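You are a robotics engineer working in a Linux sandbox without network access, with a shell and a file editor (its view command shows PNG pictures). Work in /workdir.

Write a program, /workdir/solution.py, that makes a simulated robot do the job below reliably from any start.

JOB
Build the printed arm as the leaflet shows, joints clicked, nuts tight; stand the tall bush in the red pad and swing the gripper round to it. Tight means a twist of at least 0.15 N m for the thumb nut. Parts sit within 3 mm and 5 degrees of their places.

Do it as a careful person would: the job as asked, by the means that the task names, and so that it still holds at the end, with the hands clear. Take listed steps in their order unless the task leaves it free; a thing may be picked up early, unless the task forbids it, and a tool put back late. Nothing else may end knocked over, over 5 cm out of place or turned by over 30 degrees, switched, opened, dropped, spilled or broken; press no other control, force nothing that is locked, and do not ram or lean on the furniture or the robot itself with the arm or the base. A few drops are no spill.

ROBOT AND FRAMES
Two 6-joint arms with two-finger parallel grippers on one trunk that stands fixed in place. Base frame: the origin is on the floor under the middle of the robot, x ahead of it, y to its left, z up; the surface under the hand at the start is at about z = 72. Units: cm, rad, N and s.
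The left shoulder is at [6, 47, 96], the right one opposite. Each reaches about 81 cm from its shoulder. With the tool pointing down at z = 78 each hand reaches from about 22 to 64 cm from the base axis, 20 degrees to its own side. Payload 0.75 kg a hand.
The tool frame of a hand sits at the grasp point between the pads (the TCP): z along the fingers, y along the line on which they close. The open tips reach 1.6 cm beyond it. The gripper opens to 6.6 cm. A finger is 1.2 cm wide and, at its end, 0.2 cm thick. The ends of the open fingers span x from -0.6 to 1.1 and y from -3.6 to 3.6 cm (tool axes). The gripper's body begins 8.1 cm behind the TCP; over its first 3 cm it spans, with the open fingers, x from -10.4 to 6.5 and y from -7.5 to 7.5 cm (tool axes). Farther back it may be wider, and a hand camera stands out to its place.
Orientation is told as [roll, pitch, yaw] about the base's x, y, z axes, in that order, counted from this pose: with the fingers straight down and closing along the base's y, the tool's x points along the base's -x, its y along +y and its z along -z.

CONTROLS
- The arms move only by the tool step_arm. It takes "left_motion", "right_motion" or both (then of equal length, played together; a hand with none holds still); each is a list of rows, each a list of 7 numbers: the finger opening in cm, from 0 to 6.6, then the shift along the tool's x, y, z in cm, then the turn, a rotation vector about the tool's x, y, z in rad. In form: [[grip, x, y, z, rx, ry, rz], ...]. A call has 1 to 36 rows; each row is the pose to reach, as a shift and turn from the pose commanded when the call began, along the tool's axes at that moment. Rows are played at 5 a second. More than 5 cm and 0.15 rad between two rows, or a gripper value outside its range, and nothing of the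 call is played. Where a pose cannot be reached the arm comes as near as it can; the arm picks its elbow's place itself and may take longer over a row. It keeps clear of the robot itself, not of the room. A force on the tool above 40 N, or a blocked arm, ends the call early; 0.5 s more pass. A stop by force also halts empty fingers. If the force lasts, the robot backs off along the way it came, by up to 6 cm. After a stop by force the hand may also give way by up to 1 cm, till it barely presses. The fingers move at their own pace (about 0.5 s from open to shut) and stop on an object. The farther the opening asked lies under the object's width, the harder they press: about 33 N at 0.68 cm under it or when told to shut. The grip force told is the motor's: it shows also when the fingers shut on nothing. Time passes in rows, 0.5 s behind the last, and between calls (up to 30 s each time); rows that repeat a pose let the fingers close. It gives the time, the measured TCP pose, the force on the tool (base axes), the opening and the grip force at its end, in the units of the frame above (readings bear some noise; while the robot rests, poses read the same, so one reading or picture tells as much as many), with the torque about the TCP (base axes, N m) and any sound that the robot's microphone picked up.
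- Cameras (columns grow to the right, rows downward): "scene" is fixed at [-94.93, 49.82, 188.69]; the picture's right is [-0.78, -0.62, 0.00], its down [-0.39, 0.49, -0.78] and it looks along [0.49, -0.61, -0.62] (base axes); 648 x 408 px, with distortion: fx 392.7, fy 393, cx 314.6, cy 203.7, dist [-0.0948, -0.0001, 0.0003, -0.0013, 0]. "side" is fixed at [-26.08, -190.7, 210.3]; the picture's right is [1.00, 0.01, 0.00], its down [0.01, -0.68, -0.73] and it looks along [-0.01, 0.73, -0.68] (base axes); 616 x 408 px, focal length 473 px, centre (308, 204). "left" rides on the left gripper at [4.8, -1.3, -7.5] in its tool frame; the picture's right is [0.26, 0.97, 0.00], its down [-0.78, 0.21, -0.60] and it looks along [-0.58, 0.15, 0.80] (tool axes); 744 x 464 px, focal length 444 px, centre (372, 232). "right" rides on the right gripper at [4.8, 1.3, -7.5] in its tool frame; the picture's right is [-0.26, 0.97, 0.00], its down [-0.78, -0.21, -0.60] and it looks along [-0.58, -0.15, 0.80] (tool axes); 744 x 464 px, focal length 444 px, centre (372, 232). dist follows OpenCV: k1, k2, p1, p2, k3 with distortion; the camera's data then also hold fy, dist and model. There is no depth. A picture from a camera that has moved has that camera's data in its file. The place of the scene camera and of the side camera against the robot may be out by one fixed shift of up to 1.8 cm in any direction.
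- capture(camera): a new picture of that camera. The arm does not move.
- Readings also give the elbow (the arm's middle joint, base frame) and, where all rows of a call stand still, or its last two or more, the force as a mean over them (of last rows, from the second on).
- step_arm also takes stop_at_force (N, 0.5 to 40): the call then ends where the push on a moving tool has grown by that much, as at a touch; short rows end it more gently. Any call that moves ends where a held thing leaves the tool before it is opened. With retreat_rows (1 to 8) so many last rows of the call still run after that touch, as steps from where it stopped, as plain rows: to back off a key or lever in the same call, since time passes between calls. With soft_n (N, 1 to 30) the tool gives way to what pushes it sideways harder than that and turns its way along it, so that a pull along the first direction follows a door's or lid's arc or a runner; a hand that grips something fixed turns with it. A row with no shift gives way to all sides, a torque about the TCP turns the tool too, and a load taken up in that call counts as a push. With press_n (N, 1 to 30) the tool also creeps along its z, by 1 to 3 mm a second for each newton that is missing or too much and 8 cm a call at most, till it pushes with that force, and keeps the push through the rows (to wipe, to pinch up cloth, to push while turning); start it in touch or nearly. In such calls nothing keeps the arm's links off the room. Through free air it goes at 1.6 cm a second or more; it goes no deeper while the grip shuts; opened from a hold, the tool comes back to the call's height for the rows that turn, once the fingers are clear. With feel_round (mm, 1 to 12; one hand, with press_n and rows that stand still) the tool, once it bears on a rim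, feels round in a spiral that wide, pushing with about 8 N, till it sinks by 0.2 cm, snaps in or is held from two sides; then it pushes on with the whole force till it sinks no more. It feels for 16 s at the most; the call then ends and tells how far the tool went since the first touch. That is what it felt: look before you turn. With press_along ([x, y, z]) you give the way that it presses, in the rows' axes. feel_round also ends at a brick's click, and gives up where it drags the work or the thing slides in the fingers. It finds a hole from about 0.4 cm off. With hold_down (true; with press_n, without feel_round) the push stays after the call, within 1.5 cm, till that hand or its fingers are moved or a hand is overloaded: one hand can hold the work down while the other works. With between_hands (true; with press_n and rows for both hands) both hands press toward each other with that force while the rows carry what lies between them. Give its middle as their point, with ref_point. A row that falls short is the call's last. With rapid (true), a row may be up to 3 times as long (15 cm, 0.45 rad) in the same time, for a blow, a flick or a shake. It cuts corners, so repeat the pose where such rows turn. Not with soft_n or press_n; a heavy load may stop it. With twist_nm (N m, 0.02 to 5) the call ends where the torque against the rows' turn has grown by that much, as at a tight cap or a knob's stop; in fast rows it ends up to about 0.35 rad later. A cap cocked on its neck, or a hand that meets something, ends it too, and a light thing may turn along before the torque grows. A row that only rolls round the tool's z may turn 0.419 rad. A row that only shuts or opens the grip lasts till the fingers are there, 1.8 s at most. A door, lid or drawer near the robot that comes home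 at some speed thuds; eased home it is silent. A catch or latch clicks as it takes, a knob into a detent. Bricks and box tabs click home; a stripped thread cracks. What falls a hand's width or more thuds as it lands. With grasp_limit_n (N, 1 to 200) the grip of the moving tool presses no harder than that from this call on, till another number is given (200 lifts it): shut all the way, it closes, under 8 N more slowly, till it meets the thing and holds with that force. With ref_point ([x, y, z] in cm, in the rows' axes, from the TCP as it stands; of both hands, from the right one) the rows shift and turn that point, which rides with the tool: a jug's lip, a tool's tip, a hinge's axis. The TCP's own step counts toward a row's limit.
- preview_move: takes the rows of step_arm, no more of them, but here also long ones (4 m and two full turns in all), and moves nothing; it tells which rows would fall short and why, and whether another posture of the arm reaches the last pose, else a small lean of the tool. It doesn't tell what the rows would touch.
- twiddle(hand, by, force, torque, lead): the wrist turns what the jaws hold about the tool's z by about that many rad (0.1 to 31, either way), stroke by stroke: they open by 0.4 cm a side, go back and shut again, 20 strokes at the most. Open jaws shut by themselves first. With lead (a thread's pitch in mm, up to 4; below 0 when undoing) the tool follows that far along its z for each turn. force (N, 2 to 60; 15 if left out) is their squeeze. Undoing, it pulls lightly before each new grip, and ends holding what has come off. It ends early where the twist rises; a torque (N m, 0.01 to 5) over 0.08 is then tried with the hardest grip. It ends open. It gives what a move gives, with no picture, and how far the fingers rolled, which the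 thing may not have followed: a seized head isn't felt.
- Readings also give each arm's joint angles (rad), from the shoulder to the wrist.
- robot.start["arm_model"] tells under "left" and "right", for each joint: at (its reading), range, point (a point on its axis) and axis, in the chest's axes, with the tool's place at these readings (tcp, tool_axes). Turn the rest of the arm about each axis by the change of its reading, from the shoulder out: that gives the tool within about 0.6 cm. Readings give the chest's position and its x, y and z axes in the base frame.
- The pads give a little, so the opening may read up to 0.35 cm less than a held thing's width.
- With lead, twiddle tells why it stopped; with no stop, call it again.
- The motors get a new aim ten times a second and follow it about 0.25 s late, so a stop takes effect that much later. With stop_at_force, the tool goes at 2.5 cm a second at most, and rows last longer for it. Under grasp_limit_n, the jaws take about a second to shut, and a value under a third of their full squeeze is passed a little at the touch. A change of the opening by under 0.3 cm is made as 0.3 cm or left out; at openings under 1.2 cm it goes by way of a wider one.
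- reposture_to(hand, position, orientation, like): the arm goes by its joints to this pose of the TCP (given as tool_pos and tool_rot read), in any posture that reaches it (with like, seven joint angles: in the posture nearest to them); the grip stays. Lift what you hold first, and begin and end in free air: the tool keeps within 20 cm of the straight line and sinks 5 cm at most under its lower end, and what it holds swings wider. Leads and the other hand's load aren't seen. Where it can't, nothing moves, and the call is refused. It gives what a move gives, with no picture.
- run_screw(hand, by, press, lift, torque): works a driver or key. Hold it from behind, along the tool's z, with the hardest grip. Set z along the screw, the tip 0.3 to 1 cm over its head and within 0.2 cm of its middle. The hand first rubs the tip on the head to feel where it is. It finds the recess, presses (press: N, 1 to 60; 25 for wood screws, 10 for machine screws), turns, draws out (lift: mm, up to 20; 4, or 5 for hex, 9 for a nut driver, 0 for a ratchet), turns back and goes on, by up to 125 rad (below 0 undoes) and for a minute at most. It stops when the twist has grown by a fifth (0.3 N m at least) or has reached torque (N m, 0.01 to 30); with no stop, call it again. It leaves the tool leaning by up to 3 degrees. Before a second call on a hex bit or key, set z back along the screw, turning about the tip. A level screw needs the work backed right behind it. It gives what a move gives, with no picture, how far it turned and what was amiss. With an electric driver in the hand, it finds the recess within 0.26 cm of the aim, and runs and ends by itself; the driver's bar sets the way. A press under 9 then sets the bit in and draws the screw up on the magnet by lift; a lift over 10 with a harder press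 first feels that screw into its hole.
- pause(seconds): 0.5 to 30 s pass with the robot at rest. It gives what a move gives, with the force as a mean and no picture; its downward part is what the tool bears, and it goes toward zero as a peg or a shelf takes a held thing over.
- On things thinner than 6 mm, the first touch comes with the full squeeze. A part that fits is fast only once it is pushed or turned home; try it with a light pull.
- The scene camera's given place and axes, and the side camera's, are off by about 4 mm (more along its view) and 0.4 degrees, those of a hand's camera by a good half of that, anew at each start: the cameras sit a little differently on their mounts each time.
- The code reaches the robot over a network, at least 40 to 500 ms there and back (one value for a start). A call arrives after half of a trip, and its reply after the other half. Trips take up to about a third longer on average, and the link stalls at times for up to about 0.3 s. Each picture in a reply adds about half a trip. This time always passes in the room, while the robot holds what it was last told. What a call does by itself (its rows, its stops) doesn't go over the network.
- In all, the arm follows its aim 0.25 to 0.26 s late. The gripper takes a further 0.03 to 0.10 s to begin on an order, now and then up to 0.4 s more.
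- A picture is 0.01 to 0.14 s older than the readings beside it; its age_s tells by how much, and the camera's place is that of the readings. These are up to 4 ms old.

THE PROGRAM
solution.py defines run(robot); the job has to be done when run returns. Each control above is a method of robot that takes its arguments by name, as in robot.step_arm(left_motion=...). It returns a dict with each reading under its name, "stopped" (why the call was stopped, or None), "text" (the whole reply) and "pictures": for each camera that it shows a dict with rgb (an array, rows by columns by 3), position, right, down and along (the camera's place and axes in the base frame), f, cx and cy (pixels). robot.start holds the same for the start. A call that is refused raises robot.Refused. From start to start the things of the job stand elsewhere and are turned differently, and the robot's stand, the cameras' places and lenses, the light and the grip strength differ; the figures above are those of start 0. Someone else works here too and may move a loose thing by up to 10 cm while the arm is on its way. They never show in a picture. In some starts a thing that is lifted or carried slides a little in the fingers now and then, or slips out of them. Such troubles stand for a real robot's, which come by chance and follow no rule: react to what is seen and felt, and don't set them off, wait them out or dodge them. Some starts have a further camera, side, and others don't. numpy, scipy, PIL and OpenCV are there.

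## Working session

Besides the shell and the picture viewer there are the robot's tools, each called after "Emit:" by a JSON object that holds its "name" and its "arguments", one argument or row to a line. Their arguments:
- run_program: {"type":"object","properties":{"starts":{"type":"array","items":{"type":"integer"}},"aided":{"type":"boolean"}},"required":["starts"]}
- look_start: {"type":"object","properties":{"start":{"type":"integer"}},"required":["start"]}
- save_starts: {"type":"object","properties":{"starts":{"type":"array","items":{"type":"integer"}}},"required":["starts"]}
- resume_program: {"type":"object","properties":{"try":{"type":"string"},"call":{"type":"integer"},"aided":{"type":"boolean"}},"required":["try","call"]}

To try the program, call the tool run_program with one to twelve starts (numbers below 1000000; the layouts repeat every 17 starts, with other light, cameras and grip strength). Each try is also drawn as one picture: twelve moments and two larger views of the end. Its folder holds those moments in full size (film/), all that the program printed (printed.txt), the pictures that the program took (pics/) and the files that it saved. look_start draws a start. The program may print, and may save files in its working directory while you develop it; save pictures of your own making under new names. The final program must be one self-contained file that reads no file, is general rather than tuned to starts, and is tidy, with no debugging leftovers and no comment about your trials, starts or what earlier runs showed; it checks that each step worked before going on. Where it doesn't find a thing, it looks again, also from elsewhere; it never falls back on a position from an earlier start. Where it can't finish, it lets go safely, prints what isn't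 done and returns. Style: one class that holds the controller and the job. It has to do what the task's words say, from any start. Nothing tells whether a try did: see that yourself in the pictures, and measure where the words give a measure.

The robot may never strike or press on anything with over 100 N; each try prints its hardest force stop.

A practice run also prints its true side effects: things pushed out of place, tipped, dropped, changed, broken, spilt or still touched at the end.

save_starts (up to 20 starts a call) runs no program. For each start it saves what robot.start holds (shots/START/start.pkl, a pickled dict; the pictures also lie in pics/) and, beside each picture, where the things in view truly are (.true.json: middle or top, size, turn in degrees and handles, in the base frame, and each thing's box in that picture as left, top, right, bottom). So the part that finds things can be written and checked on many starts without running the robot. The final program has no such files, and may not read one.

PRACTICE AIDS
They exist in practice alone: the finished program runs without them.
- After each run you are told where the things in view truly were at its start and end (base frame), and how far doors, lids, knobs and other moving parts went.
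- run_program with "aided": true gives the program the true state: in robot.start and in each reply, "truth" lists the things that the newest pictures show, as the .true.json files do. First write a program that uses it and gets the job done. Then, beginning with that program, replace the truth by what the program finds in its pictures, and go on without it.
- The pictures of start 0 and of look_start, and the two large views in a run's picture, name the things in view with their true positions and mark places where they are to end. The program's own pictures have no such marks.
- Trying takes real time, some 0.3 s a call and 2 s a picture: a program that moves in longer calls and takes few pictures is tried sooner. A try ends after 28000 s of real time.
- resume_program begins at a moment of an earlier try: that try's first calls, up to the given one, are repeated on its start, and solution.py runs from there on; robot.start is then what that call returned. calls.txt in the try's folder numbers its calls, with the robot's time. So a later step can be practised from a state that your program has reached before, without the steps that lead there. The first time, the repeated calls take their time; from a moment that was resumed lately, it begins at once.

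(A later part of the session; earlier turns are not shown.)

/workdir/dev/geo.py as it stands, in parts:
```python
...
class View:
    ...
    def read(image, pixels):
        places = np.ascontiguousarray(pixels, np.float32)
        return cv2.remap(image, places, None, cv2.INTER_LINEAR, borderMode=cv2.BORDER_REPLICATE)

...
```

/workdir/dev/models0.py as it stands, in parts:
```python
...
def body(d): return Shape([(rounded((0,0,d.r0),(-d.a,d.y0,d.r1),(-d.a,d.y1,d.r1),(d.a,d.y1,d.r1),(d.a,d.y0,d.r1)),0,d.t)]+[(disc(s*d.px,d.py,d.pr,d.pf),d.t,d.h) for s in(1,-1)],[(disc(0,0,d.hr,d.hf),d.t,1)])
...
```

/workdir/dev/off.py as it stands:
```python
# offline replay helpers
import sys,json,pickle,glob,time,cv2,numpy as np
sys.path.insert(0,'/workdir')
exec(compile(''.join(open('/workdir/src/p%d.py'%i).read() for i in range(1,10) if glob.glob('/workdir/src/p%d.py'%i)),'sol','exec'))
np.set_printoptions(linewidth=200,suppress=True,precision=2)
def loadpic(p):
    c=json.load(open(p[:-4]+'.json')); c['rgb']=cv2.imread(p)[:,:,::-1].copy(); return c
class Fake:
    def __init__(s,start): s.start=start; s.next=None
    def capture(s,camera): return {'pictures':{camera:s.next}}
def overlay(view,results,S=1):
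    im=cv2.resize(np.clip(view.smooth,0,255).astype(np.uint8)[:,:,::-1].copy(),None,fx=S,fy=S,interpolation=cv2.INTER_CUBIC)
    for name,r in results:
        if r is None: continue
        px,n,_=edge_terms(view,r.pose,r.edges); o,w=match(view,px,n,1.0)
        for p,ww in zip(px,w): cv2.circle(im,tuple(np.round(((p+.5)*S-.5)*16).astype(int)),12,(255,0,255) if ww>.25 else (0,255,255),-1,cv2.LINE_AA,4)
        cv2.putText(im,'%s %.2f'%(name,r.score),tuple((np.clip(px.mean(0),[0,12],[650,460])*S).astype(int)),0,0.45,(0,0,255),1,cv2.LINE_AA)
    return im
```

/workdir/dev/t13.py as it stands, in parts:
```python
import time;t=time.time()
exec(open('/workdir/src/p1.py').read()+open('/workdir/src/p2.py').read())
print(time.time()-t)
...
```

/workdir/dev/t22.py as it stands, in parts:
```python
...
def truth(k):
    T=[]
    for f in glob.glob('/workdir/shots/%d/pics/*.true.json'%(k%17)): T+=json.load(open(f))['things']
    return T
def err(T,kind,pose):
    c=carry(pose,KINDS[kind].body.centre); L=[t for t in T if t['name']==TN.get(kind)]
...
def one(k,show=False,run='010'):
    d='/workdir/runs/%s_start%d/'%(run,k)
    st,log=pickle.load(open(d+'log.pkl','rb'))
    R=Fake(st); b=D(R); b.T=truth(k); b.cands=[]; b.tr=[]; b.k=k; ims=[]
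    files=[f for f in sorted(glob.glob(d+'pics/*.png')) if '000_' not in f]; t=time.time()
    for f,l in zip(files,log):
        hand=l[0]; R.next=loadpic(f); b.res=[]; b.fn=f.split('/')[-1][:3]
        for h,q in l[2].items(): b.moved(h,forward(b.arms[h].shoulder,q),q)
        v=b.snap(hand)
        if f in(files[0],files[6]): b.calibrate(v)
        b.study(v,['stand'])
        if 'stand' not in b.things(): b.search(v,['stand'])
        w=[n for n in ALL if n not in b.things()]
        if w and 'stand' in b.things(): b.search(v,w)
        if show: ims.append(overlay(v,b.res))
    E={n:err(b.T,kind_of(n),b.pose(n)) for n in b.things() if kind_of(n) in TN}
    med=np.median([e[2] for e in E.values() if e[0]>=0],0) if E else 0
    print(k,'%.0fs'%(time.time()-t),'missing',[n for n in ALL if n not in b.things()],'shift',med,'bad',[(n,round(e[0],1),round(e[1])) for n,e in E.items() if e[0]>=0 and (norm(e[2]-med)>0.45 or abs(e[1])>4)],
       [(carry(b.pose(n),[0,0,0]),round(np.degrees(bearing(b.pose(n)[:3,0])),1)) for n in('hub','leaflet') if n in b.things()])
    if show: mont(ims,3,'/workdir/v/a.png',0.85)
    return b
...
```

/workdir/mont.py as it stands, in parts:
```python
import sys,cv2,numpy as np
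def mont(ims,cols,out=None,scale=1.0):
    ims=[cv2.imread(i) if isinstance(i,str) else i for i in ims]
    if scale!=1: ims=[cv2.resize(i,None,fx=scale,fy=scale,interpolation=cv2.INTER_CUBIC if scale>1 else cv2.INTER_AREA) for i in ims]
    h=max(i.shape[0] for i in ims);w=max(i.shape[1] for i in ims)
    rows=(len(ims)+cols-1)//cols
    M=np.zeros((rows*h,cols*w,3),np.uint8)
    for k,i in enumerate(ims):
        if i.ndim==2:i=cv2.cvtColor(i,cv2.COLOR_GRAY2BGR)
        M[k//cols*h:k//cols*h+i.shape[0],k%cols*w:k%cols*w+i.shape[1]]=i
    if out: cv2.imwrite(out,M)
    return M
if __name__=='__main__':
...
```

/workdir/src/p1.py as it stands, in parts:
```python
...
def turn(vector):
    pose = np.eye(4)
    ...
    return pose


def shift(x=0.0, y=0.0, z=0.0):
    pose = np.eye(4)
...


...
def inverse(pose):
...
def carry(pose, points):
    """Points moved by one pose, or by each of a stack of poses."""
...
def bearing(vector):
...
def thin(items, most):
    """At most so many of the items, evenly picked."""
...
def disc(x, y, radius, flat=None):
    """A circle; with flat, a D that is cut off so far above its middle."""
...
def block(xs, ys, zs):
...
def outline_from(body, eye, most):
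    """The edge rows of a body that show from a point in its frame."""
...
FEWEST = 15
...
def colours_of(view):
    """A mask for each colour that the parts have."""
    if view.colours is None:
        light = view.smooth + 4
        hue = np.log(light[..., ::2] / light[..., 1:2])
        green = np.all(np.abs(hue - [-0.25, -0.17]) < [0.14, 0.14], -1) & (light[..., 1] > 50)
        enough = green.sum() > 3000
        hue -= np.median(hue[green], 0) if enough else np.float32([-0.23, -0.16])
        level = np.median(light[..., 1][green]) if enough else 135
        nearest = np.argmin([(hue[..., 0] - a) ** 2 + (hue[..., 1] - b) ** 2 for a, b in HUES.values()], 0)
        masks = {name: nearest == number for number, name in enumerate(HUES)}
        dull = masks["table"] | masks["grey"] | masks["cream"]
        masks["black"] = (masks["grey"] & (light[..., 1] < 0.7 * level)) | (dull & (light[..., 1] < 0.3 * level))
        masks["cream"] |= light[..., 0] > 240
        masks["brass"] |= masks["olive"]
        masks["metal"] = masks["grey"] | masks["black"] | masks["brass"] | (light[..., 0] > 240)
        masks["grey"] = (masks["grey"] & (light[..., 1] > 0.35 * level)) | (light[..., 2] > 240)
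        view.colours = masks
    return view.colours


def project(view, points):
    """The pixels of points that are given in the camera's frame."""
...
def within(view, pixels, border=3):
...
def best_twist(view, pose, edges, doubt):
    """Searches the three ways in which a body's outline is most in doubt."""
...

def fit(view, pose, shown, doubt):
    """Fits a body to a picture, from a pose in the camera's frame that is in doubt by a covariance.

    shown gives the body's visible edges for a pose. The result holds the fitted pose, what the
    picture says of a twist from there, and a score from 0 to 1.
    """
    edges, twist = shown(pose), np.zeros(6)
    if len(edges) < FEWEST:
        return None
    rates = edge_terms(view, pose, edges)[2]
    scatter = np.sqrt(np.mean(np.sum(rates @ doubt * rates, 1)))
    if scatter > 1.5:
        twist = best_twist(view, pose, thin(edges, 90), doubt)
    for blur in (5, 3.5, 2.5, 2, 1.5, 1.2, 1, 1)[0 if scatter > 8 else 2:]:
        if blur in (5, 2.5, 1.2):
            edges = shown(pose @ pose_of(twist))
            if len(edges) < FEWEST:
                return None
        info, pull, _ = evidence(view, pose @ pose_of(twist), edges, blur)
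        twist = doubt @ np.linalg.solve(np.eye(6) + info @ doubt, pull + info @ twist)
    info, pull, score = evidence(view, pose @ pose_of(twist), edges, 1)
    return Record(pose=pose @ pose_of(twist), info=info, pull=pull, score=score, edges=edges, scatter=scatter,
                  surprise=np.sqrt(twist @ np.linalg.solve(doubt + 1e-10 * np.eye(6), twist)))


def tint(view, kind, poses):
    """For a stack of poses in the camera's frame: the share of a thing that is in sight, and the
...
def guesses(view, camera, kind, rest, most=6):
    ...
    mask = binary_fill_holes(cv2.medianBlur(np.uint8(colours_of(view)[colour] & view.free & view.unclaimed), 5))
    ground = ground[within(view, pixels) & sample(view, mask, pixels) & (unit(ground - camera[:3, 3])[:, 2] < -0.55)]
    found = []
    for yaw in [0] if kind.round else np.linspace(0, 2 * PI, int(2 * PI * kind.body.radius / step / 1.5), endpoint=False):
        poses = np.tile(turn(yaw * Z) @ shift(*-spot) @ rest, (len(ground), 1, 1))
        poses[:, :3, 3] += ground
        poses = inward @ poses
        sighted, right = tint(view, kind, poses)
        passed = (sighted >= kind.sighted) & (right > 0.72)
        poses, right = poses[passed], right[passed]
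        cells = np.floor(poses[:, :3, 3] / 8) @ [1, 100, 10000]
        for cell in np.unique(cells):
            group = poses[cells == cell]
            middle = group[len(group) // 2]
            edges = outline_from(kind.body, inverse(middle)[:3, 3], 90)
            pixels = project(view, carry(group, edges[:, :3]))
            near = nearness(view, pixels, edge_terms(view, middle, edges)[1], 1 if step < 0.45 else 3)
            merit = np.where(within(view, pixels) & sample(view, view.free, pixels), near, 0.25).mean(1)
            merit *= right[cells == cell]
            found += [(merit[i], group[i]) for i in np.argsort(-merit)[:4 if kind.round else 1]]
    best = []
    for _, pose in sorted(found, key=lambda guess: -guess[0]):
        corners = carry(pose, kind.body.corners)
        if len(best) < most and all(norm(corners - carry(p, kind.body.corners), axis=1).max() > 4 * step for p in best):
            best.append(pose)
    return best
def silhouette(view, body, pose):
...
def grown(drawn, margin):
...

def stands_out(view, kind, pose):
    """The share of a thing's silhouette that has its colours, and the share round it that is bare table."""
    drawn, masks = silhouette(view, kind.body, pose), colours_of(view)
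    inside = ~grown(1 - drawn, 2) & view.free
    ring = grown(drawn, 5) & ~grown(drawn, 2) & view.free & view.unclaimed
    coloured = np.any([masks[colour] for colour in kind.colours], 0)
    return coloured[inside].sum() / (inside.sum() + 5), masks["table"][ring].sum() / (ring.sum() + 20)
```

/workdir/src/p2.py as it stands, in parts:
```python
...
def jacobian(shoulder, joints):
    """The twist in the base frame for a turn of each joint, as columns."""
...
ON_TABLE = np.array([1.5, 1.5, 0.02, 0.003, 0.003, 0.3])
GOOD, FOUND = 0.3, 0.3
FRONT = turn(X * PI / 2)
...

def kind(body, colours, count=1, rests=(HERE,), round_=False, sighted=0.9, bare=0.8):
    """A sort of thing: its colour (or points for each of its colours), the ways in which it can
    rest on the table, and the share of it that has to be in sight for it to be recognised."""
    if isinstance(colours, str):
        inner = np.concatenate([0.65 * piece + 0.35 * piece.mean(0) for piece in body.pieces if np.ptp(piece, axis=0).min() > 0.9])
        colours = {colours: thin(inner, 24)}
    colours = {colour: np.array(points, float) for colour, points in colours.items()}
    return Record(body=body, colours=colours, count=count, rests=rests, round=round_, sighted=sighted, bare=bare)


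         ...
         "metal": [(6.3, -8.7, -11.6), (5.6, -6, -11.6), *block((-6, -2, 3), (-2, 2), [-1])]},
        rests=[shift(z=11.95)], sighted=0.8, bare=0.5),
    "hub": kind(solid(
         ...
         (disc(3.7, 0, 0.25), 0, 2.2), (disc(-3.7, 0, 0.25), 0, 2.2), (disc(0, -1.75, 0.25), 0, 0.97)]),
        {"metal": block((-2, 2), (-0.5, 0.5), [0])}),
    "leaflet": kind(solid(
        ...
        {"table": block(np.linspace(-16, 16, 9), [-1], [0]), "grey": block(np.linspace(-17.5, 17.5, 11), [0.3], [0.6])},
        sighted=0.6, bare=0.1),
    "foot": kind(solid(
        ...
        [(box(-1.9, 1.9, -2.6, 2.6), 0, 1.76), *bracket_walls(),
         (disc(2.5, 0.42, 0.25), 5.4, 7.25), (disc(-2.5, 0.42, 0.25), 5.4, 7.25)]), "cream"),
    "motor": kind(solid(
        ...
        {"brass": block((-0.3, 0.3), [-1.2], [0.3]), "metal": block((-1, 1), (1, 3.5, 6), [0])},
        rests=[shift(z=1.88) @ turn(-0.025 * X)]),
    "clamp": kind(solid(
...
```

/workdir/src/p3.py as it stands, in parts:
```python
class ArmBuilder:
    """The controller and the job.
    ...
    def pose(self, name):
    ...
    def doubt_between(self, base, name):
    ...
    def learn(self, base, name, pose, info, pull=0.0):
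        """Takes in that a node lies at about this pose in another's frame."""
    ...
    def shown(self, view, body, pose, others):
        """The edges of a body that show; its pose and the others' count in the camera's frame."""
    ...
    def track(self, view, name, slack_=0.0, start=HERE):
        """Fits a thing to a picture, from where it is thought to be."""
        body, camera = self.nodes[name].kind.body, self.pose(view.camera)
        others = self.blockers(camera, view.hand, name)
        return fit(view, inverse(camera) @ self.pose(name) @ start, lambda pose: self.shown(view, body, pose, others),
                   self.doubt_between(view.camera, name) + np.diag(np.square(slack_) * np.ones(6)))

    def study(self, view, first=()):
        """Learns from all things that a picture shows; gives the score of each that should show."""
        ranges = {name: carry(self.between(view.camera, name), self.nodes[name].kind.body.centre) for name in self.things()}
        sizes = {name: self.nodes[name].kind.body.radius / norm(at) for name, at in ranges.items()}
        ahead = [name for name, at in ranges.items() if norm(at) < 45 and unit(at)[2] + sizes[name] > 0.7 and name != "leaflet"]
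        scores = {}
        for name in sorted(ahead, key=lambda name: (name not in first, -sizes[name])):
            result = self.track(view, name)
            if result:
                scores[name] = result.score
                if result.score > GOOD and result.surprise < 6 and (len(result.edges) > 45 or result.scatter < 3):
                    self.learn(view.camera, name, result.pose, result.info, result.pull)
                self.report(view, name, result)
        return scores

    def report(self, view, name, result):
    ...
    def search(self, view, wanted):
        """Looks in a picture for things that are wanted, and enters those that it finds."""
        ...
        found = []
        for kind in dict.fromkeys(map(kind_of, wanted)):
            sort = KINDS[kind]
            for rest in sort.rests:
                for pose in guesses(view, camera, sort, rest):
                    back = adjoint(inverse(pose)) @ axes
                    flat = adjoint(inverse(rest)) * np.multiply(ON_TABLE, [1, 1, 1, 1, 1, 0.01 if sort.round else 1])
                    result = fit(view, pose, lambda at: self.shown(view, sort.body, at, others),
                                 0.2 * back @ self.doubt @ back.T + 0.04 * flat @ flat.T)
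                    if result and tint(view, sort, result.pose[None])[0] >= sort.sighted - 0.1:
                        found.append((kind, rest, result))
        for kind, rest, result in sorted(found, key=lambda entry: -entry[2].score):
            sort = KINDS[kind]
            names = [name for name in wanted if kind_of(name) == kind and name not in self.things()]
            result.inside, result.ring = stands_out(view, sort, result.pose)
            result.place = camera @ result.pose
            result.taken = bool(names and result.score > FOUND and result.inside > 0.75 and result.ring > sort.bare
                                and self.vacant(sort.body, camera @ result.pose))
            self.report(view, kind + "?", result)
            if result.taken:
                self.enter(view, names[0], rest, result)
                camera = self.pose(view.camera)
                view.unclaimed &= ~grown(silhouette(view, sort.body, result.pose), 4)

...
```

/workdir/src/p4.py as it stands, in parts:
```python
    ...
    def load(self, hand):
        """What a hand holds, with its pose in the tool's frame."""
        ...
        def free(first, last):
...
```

View /workdir/v/a.png

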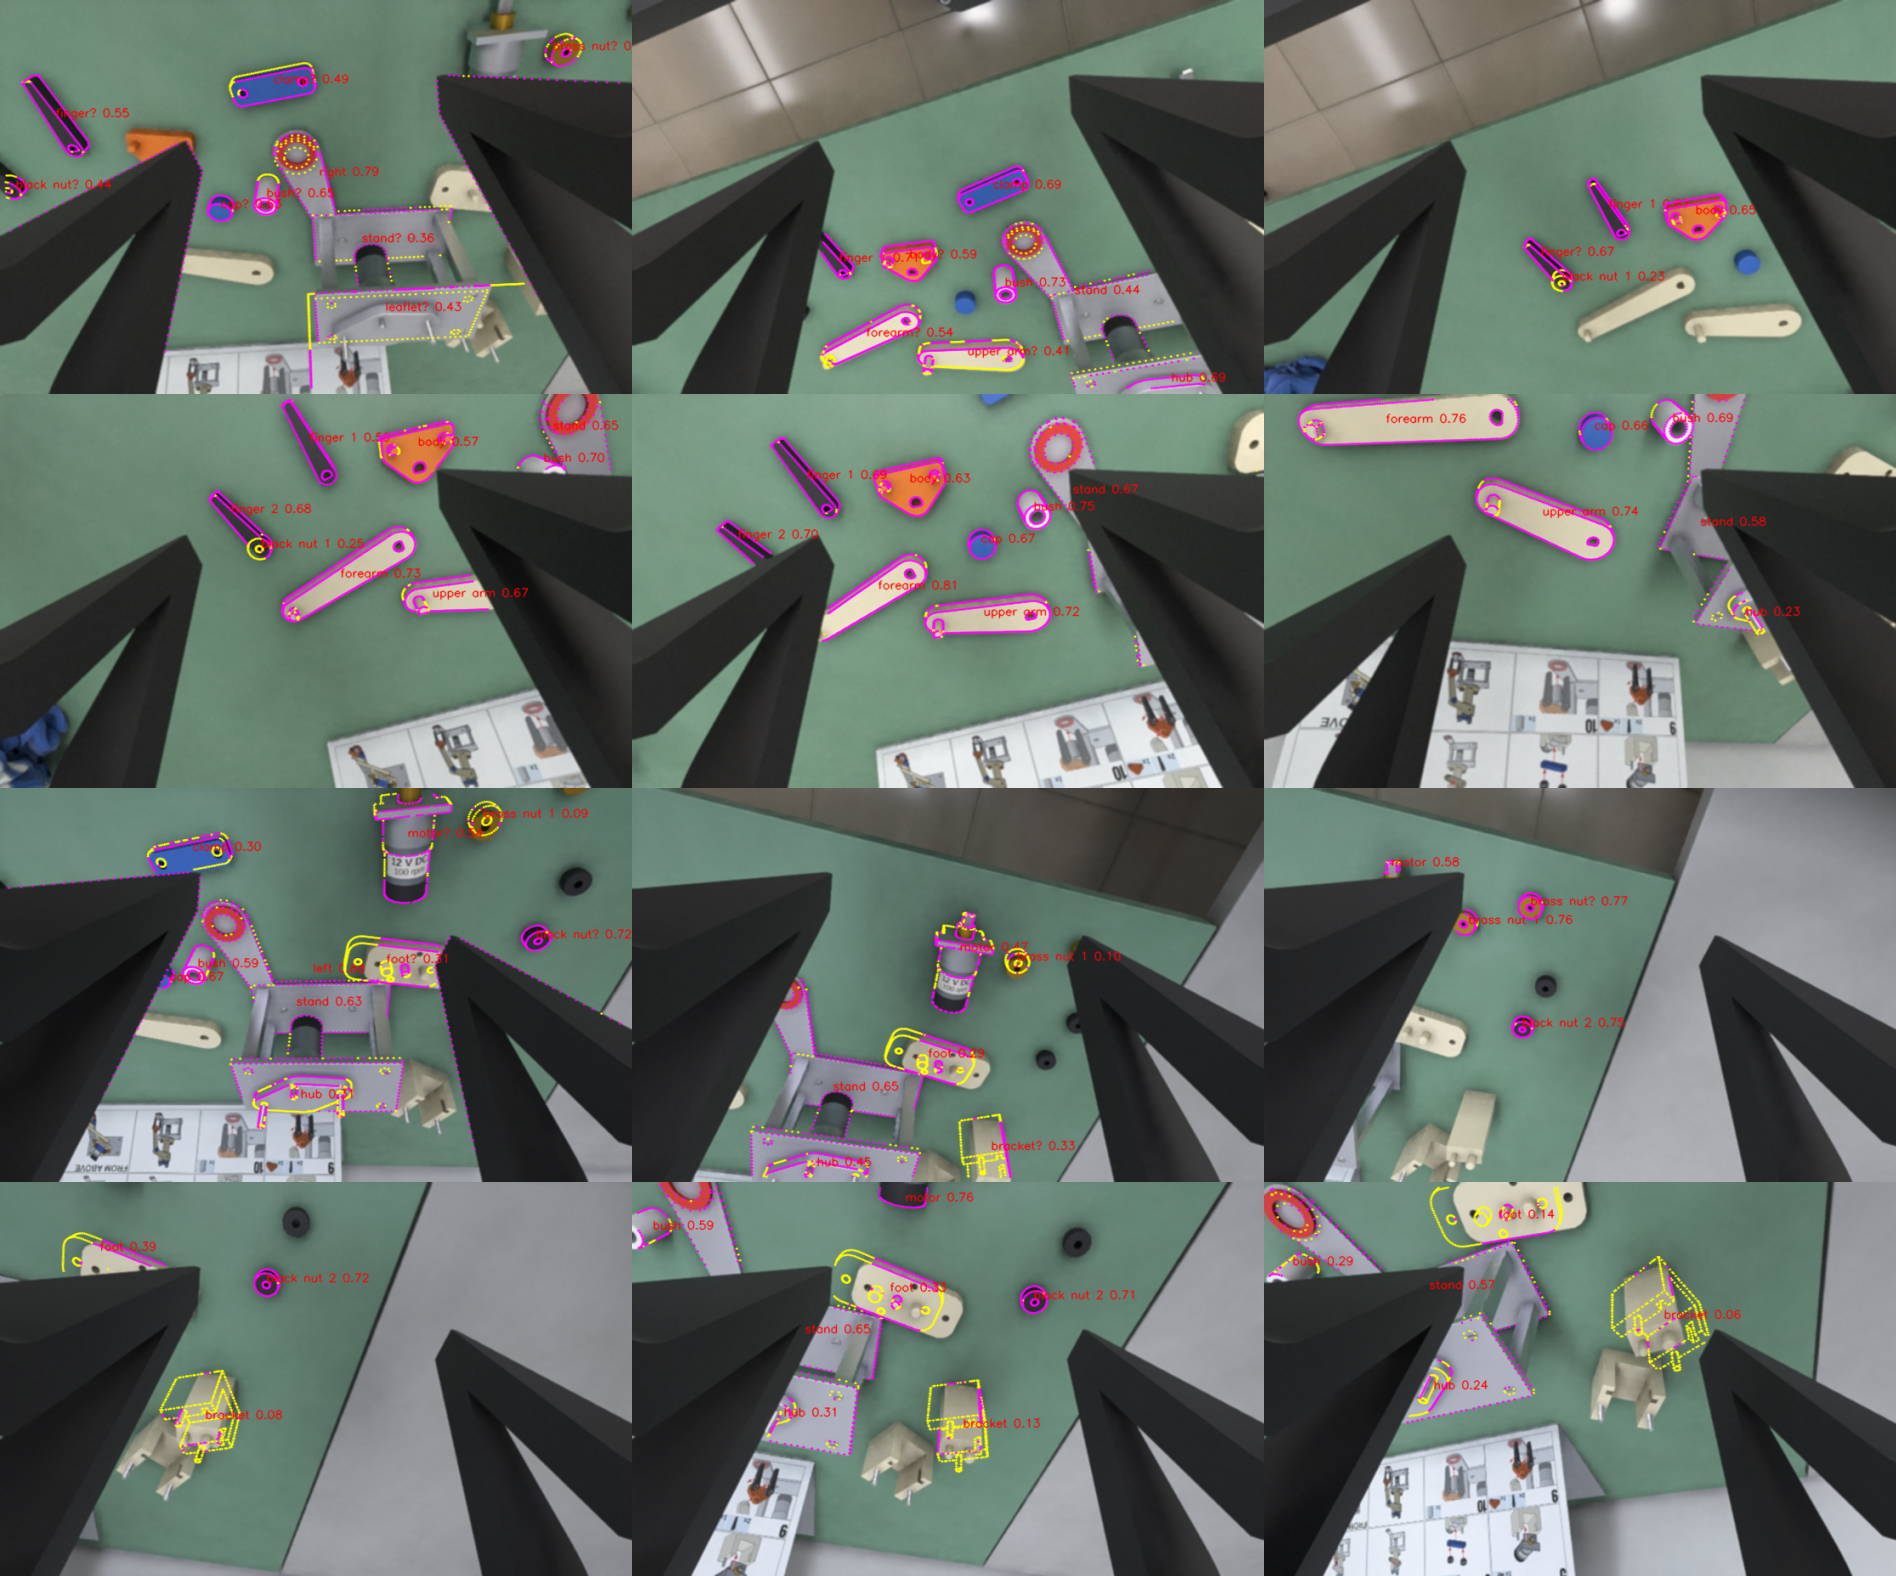

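```bash
cd /workdir; python - <<'E'
s=open('src/p1.py').read()
a=s.index('def stands_out(')
s=s[:a]+'''def stands_out(view, kind, pose):
    """Three shares: of a thing in clear sight, of its silhouette in its colours, and of bare table round it."""
    drawn, masks = silhouette(view, kind.body, pose), colours_of(view)
    inside = ~grown(1 - drawn, 2) & view.free
    ring = grown(drawn, 5) & ~grown(drawn, 2)
    bare = ring & view.free & view.unclaimed
    coloured = np.any([masks[colour] for colour in kind.colours], 0)
    framed = within(view, project(view, carry(pose, kind.body.skin))).mean()
    return (framed * view.free[ring].sum() / (ring.sum() + 1), coloured[inside].sum() / (inside.sum() + 5),
            masks["table"][bare].sum() / (bare.sum() + 20))
'''
s=s.replace('''def fit(view, pose, shown, doubt):''','''def fit(view, pose, shown, doubt, scope=1.0):''')
s=s.replace('''    shown gives the body's visible edges for a pose. The result holds the fitted pose, what the
    picture says of a twist from there, and a score from 0 to 1.''','''    shown gives the body's visible edges for a pose, and scope is the share of the doubt to search.
    The result holds the fitted pose, what the picture says of a twist from there, and a score.''')
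s=s.replace('''    if scatter > 1.5:
        twist = best_twist(view, pose, thin(edges, 90), doubt)
    for blur in (5, 3.5, 2.5, 2, 1.5, 1.2, 1, 1)[0 if scatter > 8 else 2:]:''','''    if scatter > 1.5:
        twist = best_twist(view, pose, thin(edges, 90), doubt * scope ** 2)
    for blur in (7, 5, 4, 3.5, 2.5, 2, 1.5, 1.2, 1, 1)[0 if scatter > 25 else 1 if scatter > 8 else 4:]:''')
s=s.replace("if blur in (5, 2.5, 1.2):","if blur in (4, 2.5, 1.2):")
s=s.replace('''masks["brass"] | (light[..., 0] > 240)''','''masks["brass"] | (dull & (light[..., 0] > 1.25 * level))''')
s=s.replace('''            edges = outline_from(kind.body, inverse(middle)[:3, 3], 90)
''','''            edges = outline_from(kind.body, inverse(middle)[:3, 3], 90)
            if len(edges) < FEWEST:
                continue
''')
s=s.replace("(sighted >= kind.sighted) & (right > 0.72)","(sighted >= kind.sighted - 0.1) & (right > 0.72)")
open('src/p1.py','w').write(s)
s=open('src/p3.py').read()
s=s.replace('''                                 0.2 * back @ self.doubt @ back.T + 0.04 * flat @ flat.T)
                    if result and tint(view, sort, result.pose[None])[0] >= sort.sighted - 0.1:''','''                                 back @ self.doubt @ back.T + 0.5 * flat @ flat.T, 0.22)
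                    if result:''')
s=s.replace('''            result.inside, result.ring = stands_out(view, sort, result.pose)''','''            result.sighted, result.inside, result.ring = stands_out(view, sort, result.pose)''')
s=s.replace('''result.score > FOUND and result.inside > 0.75 and result.ring > sort.bare
''','''result.score > sort.score and result.inside > 0.85 and result.ring > sort.bare and result.sighted > sort.sighted
''')
s=s.replace('''        self.learn(view.camera, name, result.pose, result.info, result.pull)
        if name == "stand":''','''        if name != "leaflet":
            self.learn(view.camera, name, result.pose, result.info, result.pull)
        if name == "stand":''')
s=s.replace('''                self.report(view, name, result)
        return scores''','''                elif self.loose(name) and len(result.edges) > 60 and result.whole > 0.7:
                    self.nodes[name].lost = True
                self.report(view, name, result)
        return scores

    def loose(self, name):
        return self.nodes[name].parent == "table" and name not in ("stand", "leaflet")''')
s=s.replace('''        return fit(view, inverse(camera) @ self.pose(name) @ start, lambda pose: self.shown(view, body, pose, others),
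                   self.doubt_between(view.camera, name) + np.diag(np.square(slack_) * np.ones(6)))''','''        result = fit(view, inverse(camera) @ self.pose(name) @ start, lambda pose: self.shown(view, body, pose, others),
                     self.doubt_between(view.camera, name) + np.diag(np.square(slack_) * np.ones(6)))
        if result:
            result.whole = len(result.edges) / max(1, len(outline_from(body, inverse(result.pose)[:3, 3], 420)))
        return result''')
s=s.replace("result.score > GOOD and result.surprise < 6","result.score > 0.75 * self.nodes[name].kind.score and result.surprise < 6")
open('src/p3.py','w').write(s)
s=open('src/p2.py').read()
s=s.replace('sighted=0.9, bare=0.8):','sighted=0.95, bare=0.85, score=0.48):').replace('bare=bare)','bare=bare, score=score)')
s=s.replace('sighted=0.8, bare=0.5),','sighted=0.6, bare=0.55, score=0.45),').replace('sighted=0.6, bare=0.1),','sighted=0.15, bare=0.7, score=0.65),')
s=s.replace('''{"metal": block((-2, 2), (-0.5, 0.5), [0])}),''','''{"metal": block((-2, 2), (-0.5, 0.5), [0])}, score=0.35),''')
s=s.replace('''rests=[shift(z=1.88) @ turn(-0.025 * X)]),''','''rests=[shift(z=1.88) @ turn(-0.025 * X)], score=0.4),''')
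s=s.replace('''(disc(-2.5, 0.42, 0.25), 5.4, 7.25)]), "cream"),''','''(disc(-2.5, 0.42, 0.25), 5.4, 7.25)]), "cream", score=0.43),''')
s=s.replace('GOOD, FOUND = 0.3, 0.3','GOOD = 0.3')
open('src/p2.py','w').write(s)
s=open('src/p1.py').read()
s=s.replace("(sighted >= kind.sighted - 0.1)","(sighted >= max(0.65, kind.sighted - 0.1))")
open('src/p1.py','w').write(s)
s=open('dev/t22.py').read()
s=s.replace("""    return T
""","""    import re
    return T+EXTRA.get(k%17,[])
EXTRA={10:[dict(name='thumb nut',centre=c,yaw=0) for c in ()]}
""")
s=s.replace("round(e[0],1)","round(float(e[0]),1)").replace("round(np.degrees(bearing(b.pose(n)[:3,0])),1)","round(float(np.degrees(bearing(b.pose(n)[:3,0]))),1)")
open('dev/t22.py','w').write(s)
E
cd dev; export OMP_NUM_THREADS=1 OPENBLAS_NUM_THREADS=1; (python t22.py 24 25 26 27 28 > /tmp/a.txt; cp /tmp/c.pkl /tmp/c1.pkl) & sleep 1; python t22.py 29 30 31 32 33; wait; cat /tmp/a.txt
```

```text
29 23s missing ['motor'] shift [-0.22  0.18 -0.  ] bad [] [(array([52.4 ,  0.59, 83.96]), -76.1), (array([ 67.18, -25.02,  72.  ]), -94.2)]
30 20s missing ['motor'] shift [-0.44  0.6  -0.01] bad [('upper arm', 0.8, 1), ('finger 1', 0.3, 1), ('finger 2', 0.5, 0), ('bracket', 1.3, 0)] [(array([52.13,  1.29, 83.97]), -74.6), (array([ 63.42, -22.07,  72.  ]), -90.9)]
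31 17s missing ['motor'] shift [-0.07 -0.65 -0.01] bad [] [(array([52.53, -5.22, 83.97]), -75.4), (array([ 64.85, -22.98,  72.  ]), -92.7)]
32 15s missing ['motor'] shift [-0.22  0.2  -0.01] bad [('brass nut 1', 21.1, 0), ('black nut 1', 16.9, 0)] [(array([52.27,  0.89, 83.98]), -75.1), (array([ 68.01, -28.43,  72.  ]), -80.2)]
33 14s missing ['motor'] shift [ 0.32 -0.68 -0.01] bad [] [(array([52.92, -5.2 , 83.97]), -75.9), (array([ 67.47, -27.67,  72.  ]), -99.6)]
24 36s missing ['motor', 'clamp'] shift [-0.29 -0.05 -0.01] bad [] [(array([57.31,  0.43, 83.97]), -75.8), (array([ 78.08, -18.86,  72.  ]), -89.6)]
25 19s missing ['motor'] shift [ 0.06  0.07 -0.  ] bad [] [(array([52.65,  0.71, 83.96]), -75.4), (array([ 66.85, -17.17,  72.  ]), -100.8)]
26 30s missing ['motor'] shift [ 0.38  0.18 -0.  ] bad [('bracket', 0.4, -180)] [(array([57.9 ,  0.71, 83.97]), -75.1), (array([ 76.86, -17.08,  72.  ]), -85.7)]
27 18s missing ['motor'] shift [-0.05  0.15 -0.  ] bad [('black nut 2', 14.9, 0), ('brass nut 1', 11.7, 0)] [(array([52.49,  0.66, 83.97]), -75.9), (array([ 67.32, -18.48,  72.  ]), -85.9)]
28 29s missing ['motor'] shift [-0.07 -0.26 -0.  ] bad [] [(array([57.44,  0.17, 83.98]), -75.1), (array([ 72.58, -22.27,  72.  ]), -100.5)]
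```

```bash
cd /workdir; python - <<'E'
s=open('src/p3.py').read()
s=s.replace("result.inside > 0.85","result.inside > sort.filled")
open('src/p3.py','w').write(s)
s=open('src/p2.py').read()
s=s.replace('sighted=0.95, bare=0.85, score=0.48):','sighted=0.95, filled=0.85, bare=0.85, score=0.48):').replace('bare=bare,','filled=filled, bare=bare,')
s=s.replace("turn(-0.025 * X)], score=0.4)","turn(-0.025 * X)], filled=0.65, score=0.4)")
open('src/p2.py','w').write(s)
E
cd dev; python t22.py 24; python - <<'E'
import pickle,numpy as np
C,TR=pickle.load(open('/tmp/c.pkl','rb'))
for c in C:
    if c[0] in('motor','clamp') and c[1]>0.3: print(c[0],np.round(c[1:7],2),c[7:])
E
cat > t23.py <<'E'
from off import *
for k in (24,27,31):
    st,log=pickle.load(open('/workdir/runs/010_start%d/log.pkl'%k,'rb')); b=ArmBuilder(Fake(st))
    for hand in('right','left'):
        A=[];B=[]
        for h,op,qs,lead,r in log:
            if h!=hand: continue
            q=qs[h]; J=jacobian(b.arms[h].shoulder,q); p=np.array(r[h+'_tool_pos']); F=np.array(r[h+'_mean force'] if h+'_mean force' in r else r[h+'_force']); M=np.array(r[h+'_moment'])
            tau=J.T@np.r_[F/100,M+np.cross(p,F)/100]
            print(k,h,(1e3*lead).round(1),tau)
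E
python t23.py | head -24
```

```text
24 37s missing ['clamp'] shift [-0.24 -0.04 -0.01] bad [] [(array([57.32,  0.43, 83.97]), -75.8), (array([ 78.08, -18.86,  72.  ]), -89.6)]
clamp [  0.68   1.     0.98 203.     1.48   4.16] (True, 24, '008')
clamp [  0.68   1.     0.94 203.     1.43   4.2 ] (False, 24, '008')
clamp [  0.68   1.     0.94 203.     1.43   4.22] (False, 24, '008')
clamp [  0.68   1.     0.94 203.     1.42   4.19] (False, 24, '008')
clamp [  0.39   0.99   0.95 204.     1.68   7.83] (False, 24, '008')
clamp [7.90e-01 1.00e+00 9.70e-01 1.78e+02 3.80e-01 4.00e-02] (False, 24, '028')
clamp [7.90e-01 1.00e+00 9.70e-01 1.78e+02 3.80e-01 4.00e-02] (False, 24, '028')
clamp [7.90e-01 1.00e+00 9.70e-01 1.78e+02 3.80e-01 4.00e-02] (False, 24, '028')
clamp [7.90e-01 1.00e+00 9.70e-01 1.78e+02 3.80e-01 5.00e-02] (False, 24, '028')
clamp [7.90e-01 1.00e+00 9.70e-01 1.78e+02 3.80e-01 3.00e-02] (False, 24, '028')
clamp [7.90e-01 1.00e+00 9.70e-01 1.78e+02 3.80e-01 5.00e-02] (False, 24, '028')
motor [  0.53   0.83   0.98 230.     0.44  -0.25] (False, 24, '028')
motor [  0.53   0.83   0.98 230.     0.44  -0.26] (False, 24, '028')
motor [ 4.80e-01  8.00e-01  9.80e-01  2.98e+02  4.50e-01 -6.00e-02] (True, 24, '031')
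motor [ 4.80e-01  8.10e-01  9.60e-01  2.98e+02  4.50e-01 -4.00e-02] (False, 24, '031')
24 right [  3.7  -3.3 -18.3  -2.9  -2.2  -1.8] [-0.35  1.11  3.53  0.07  2.61  0.05]
24 right [  3.6 -25.2  -9.6   2.4   4.1   3.5] [-0.48 -0.38 -4.69 -0.16 -3.6  -0.01]
24 right [ -4.1 -18.6  -7.1  -1.    3.3  -0.4] [-0.19 -0.06 -3.54  0.18 -2.05  0.01]
24 right [  4.7  -2.3 -11.8  -1.3  -9.3   4.9] [0.04 0.91 3.87 0.21 2.41 0.07]
24 right [  1.9  -6.5 -14.4  -6.7  -1.3   2.7] [-0.26  1.38  4.44  0.04  2.72 -0.  ]
24 right [ -0.6  -6.4 -14.9   0.5  -4.   -1. ] [-0.23  1.1   4.23 -0.02  3.04  0.01]
24 left [ -7.6  -5.6 -19.1   5.9   0.8  -0.2] [ 0.17  1.15  3.91 -0.07  2.92  0.  ]
24 left [ -2.6 -33.5  -1.8  -5.2   6.   -4.7] [ 0.36  0.03 -4.04  0.14 -3.51  0.04]
24 left [  2.  -18.   -6.7   3.2   0.6  -4.1] [-0.03 -0.   -3.21 -0.04 -1.86  0.02]
24 left [ 5.4 -8.6 -7.4  4.9 -9.1  4.6] [-0.1   0.61  3.2  -0.14  2.06 -0.03]
24 left [ -1.2  -1.1 -22.8   7.3   6.9  -3.1] [ 0.31  0.93  3.82 -0.04  2.41 -0.01]
24 left [  1.7  -7.2 -12.7  -2.1  -3.7   5. ] [-0.16  1.11  3.93  0.03  2.6  -0.01]
27 right [ -0.2  -0.3 -23.3  -1.9   0.1  -3.2] [-0.13  1.25  4.03  0.21  2.93  0.03]
27 right [  1.8 -29.   -6.5   3.7   7.2   3.4] [-0.27  0.22 -3.12 -0.13 -2.85 -0.03]
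27 right [ -1.3 -25.7   4.3  -3.1  -1.4  -4.7] [-0.06 -0.08 -3.19  0.26 -1.82  0.04]
27 right [ 0.4 -7.5 -8.3 -7.  -4.8 -1. ] [0.04 0.75 3.45 0.11 2.17 0.05]
27 right [  2.3  -5.7 -17.8  -1.4   6.9   4.4] [-0.17  1.09  3.99  0.12  2.51  0.01]
27 right [  0.1  -1.7 -21.1   0.8   1.2   3. ] [ 0.13  0.51  2.54 -0.08  1.98 -0.03]
27 left [ -2.6  -8.  -10.6   2.5   0.9   0.3] [ 0.35  0.83  3.67  0.01  2.5  -0.03]
27 left [ -3.3 -29.5  -5.8  -1.6   5.9  -1.2] [ 0.3   0.13 -3.98  0.09 -3.57  0.05]
27 left [  0.9 -19.5  -3.8   2.2  -5.2   4.8] [-0.01  0.07 -3.16 -0.2  -1.78 -0.03]
27 left [ 3.8 -6.  -8.2  3.5 -8.3  6.3] [-0.13  0.51  3.13 -0.17  2.11 -0.05]
27 left [ -2.9  -4.5 -13.9   5.6   1.2  -3.4] [ 0.25  1.11  3.94 -0.08  2.45 -0.04]
27 left [  1.2  -4.9 -13.9  -0.8  -2.9   0.4] [-0.2   0.96  3.79  0.04  2.63  0.  ]
```

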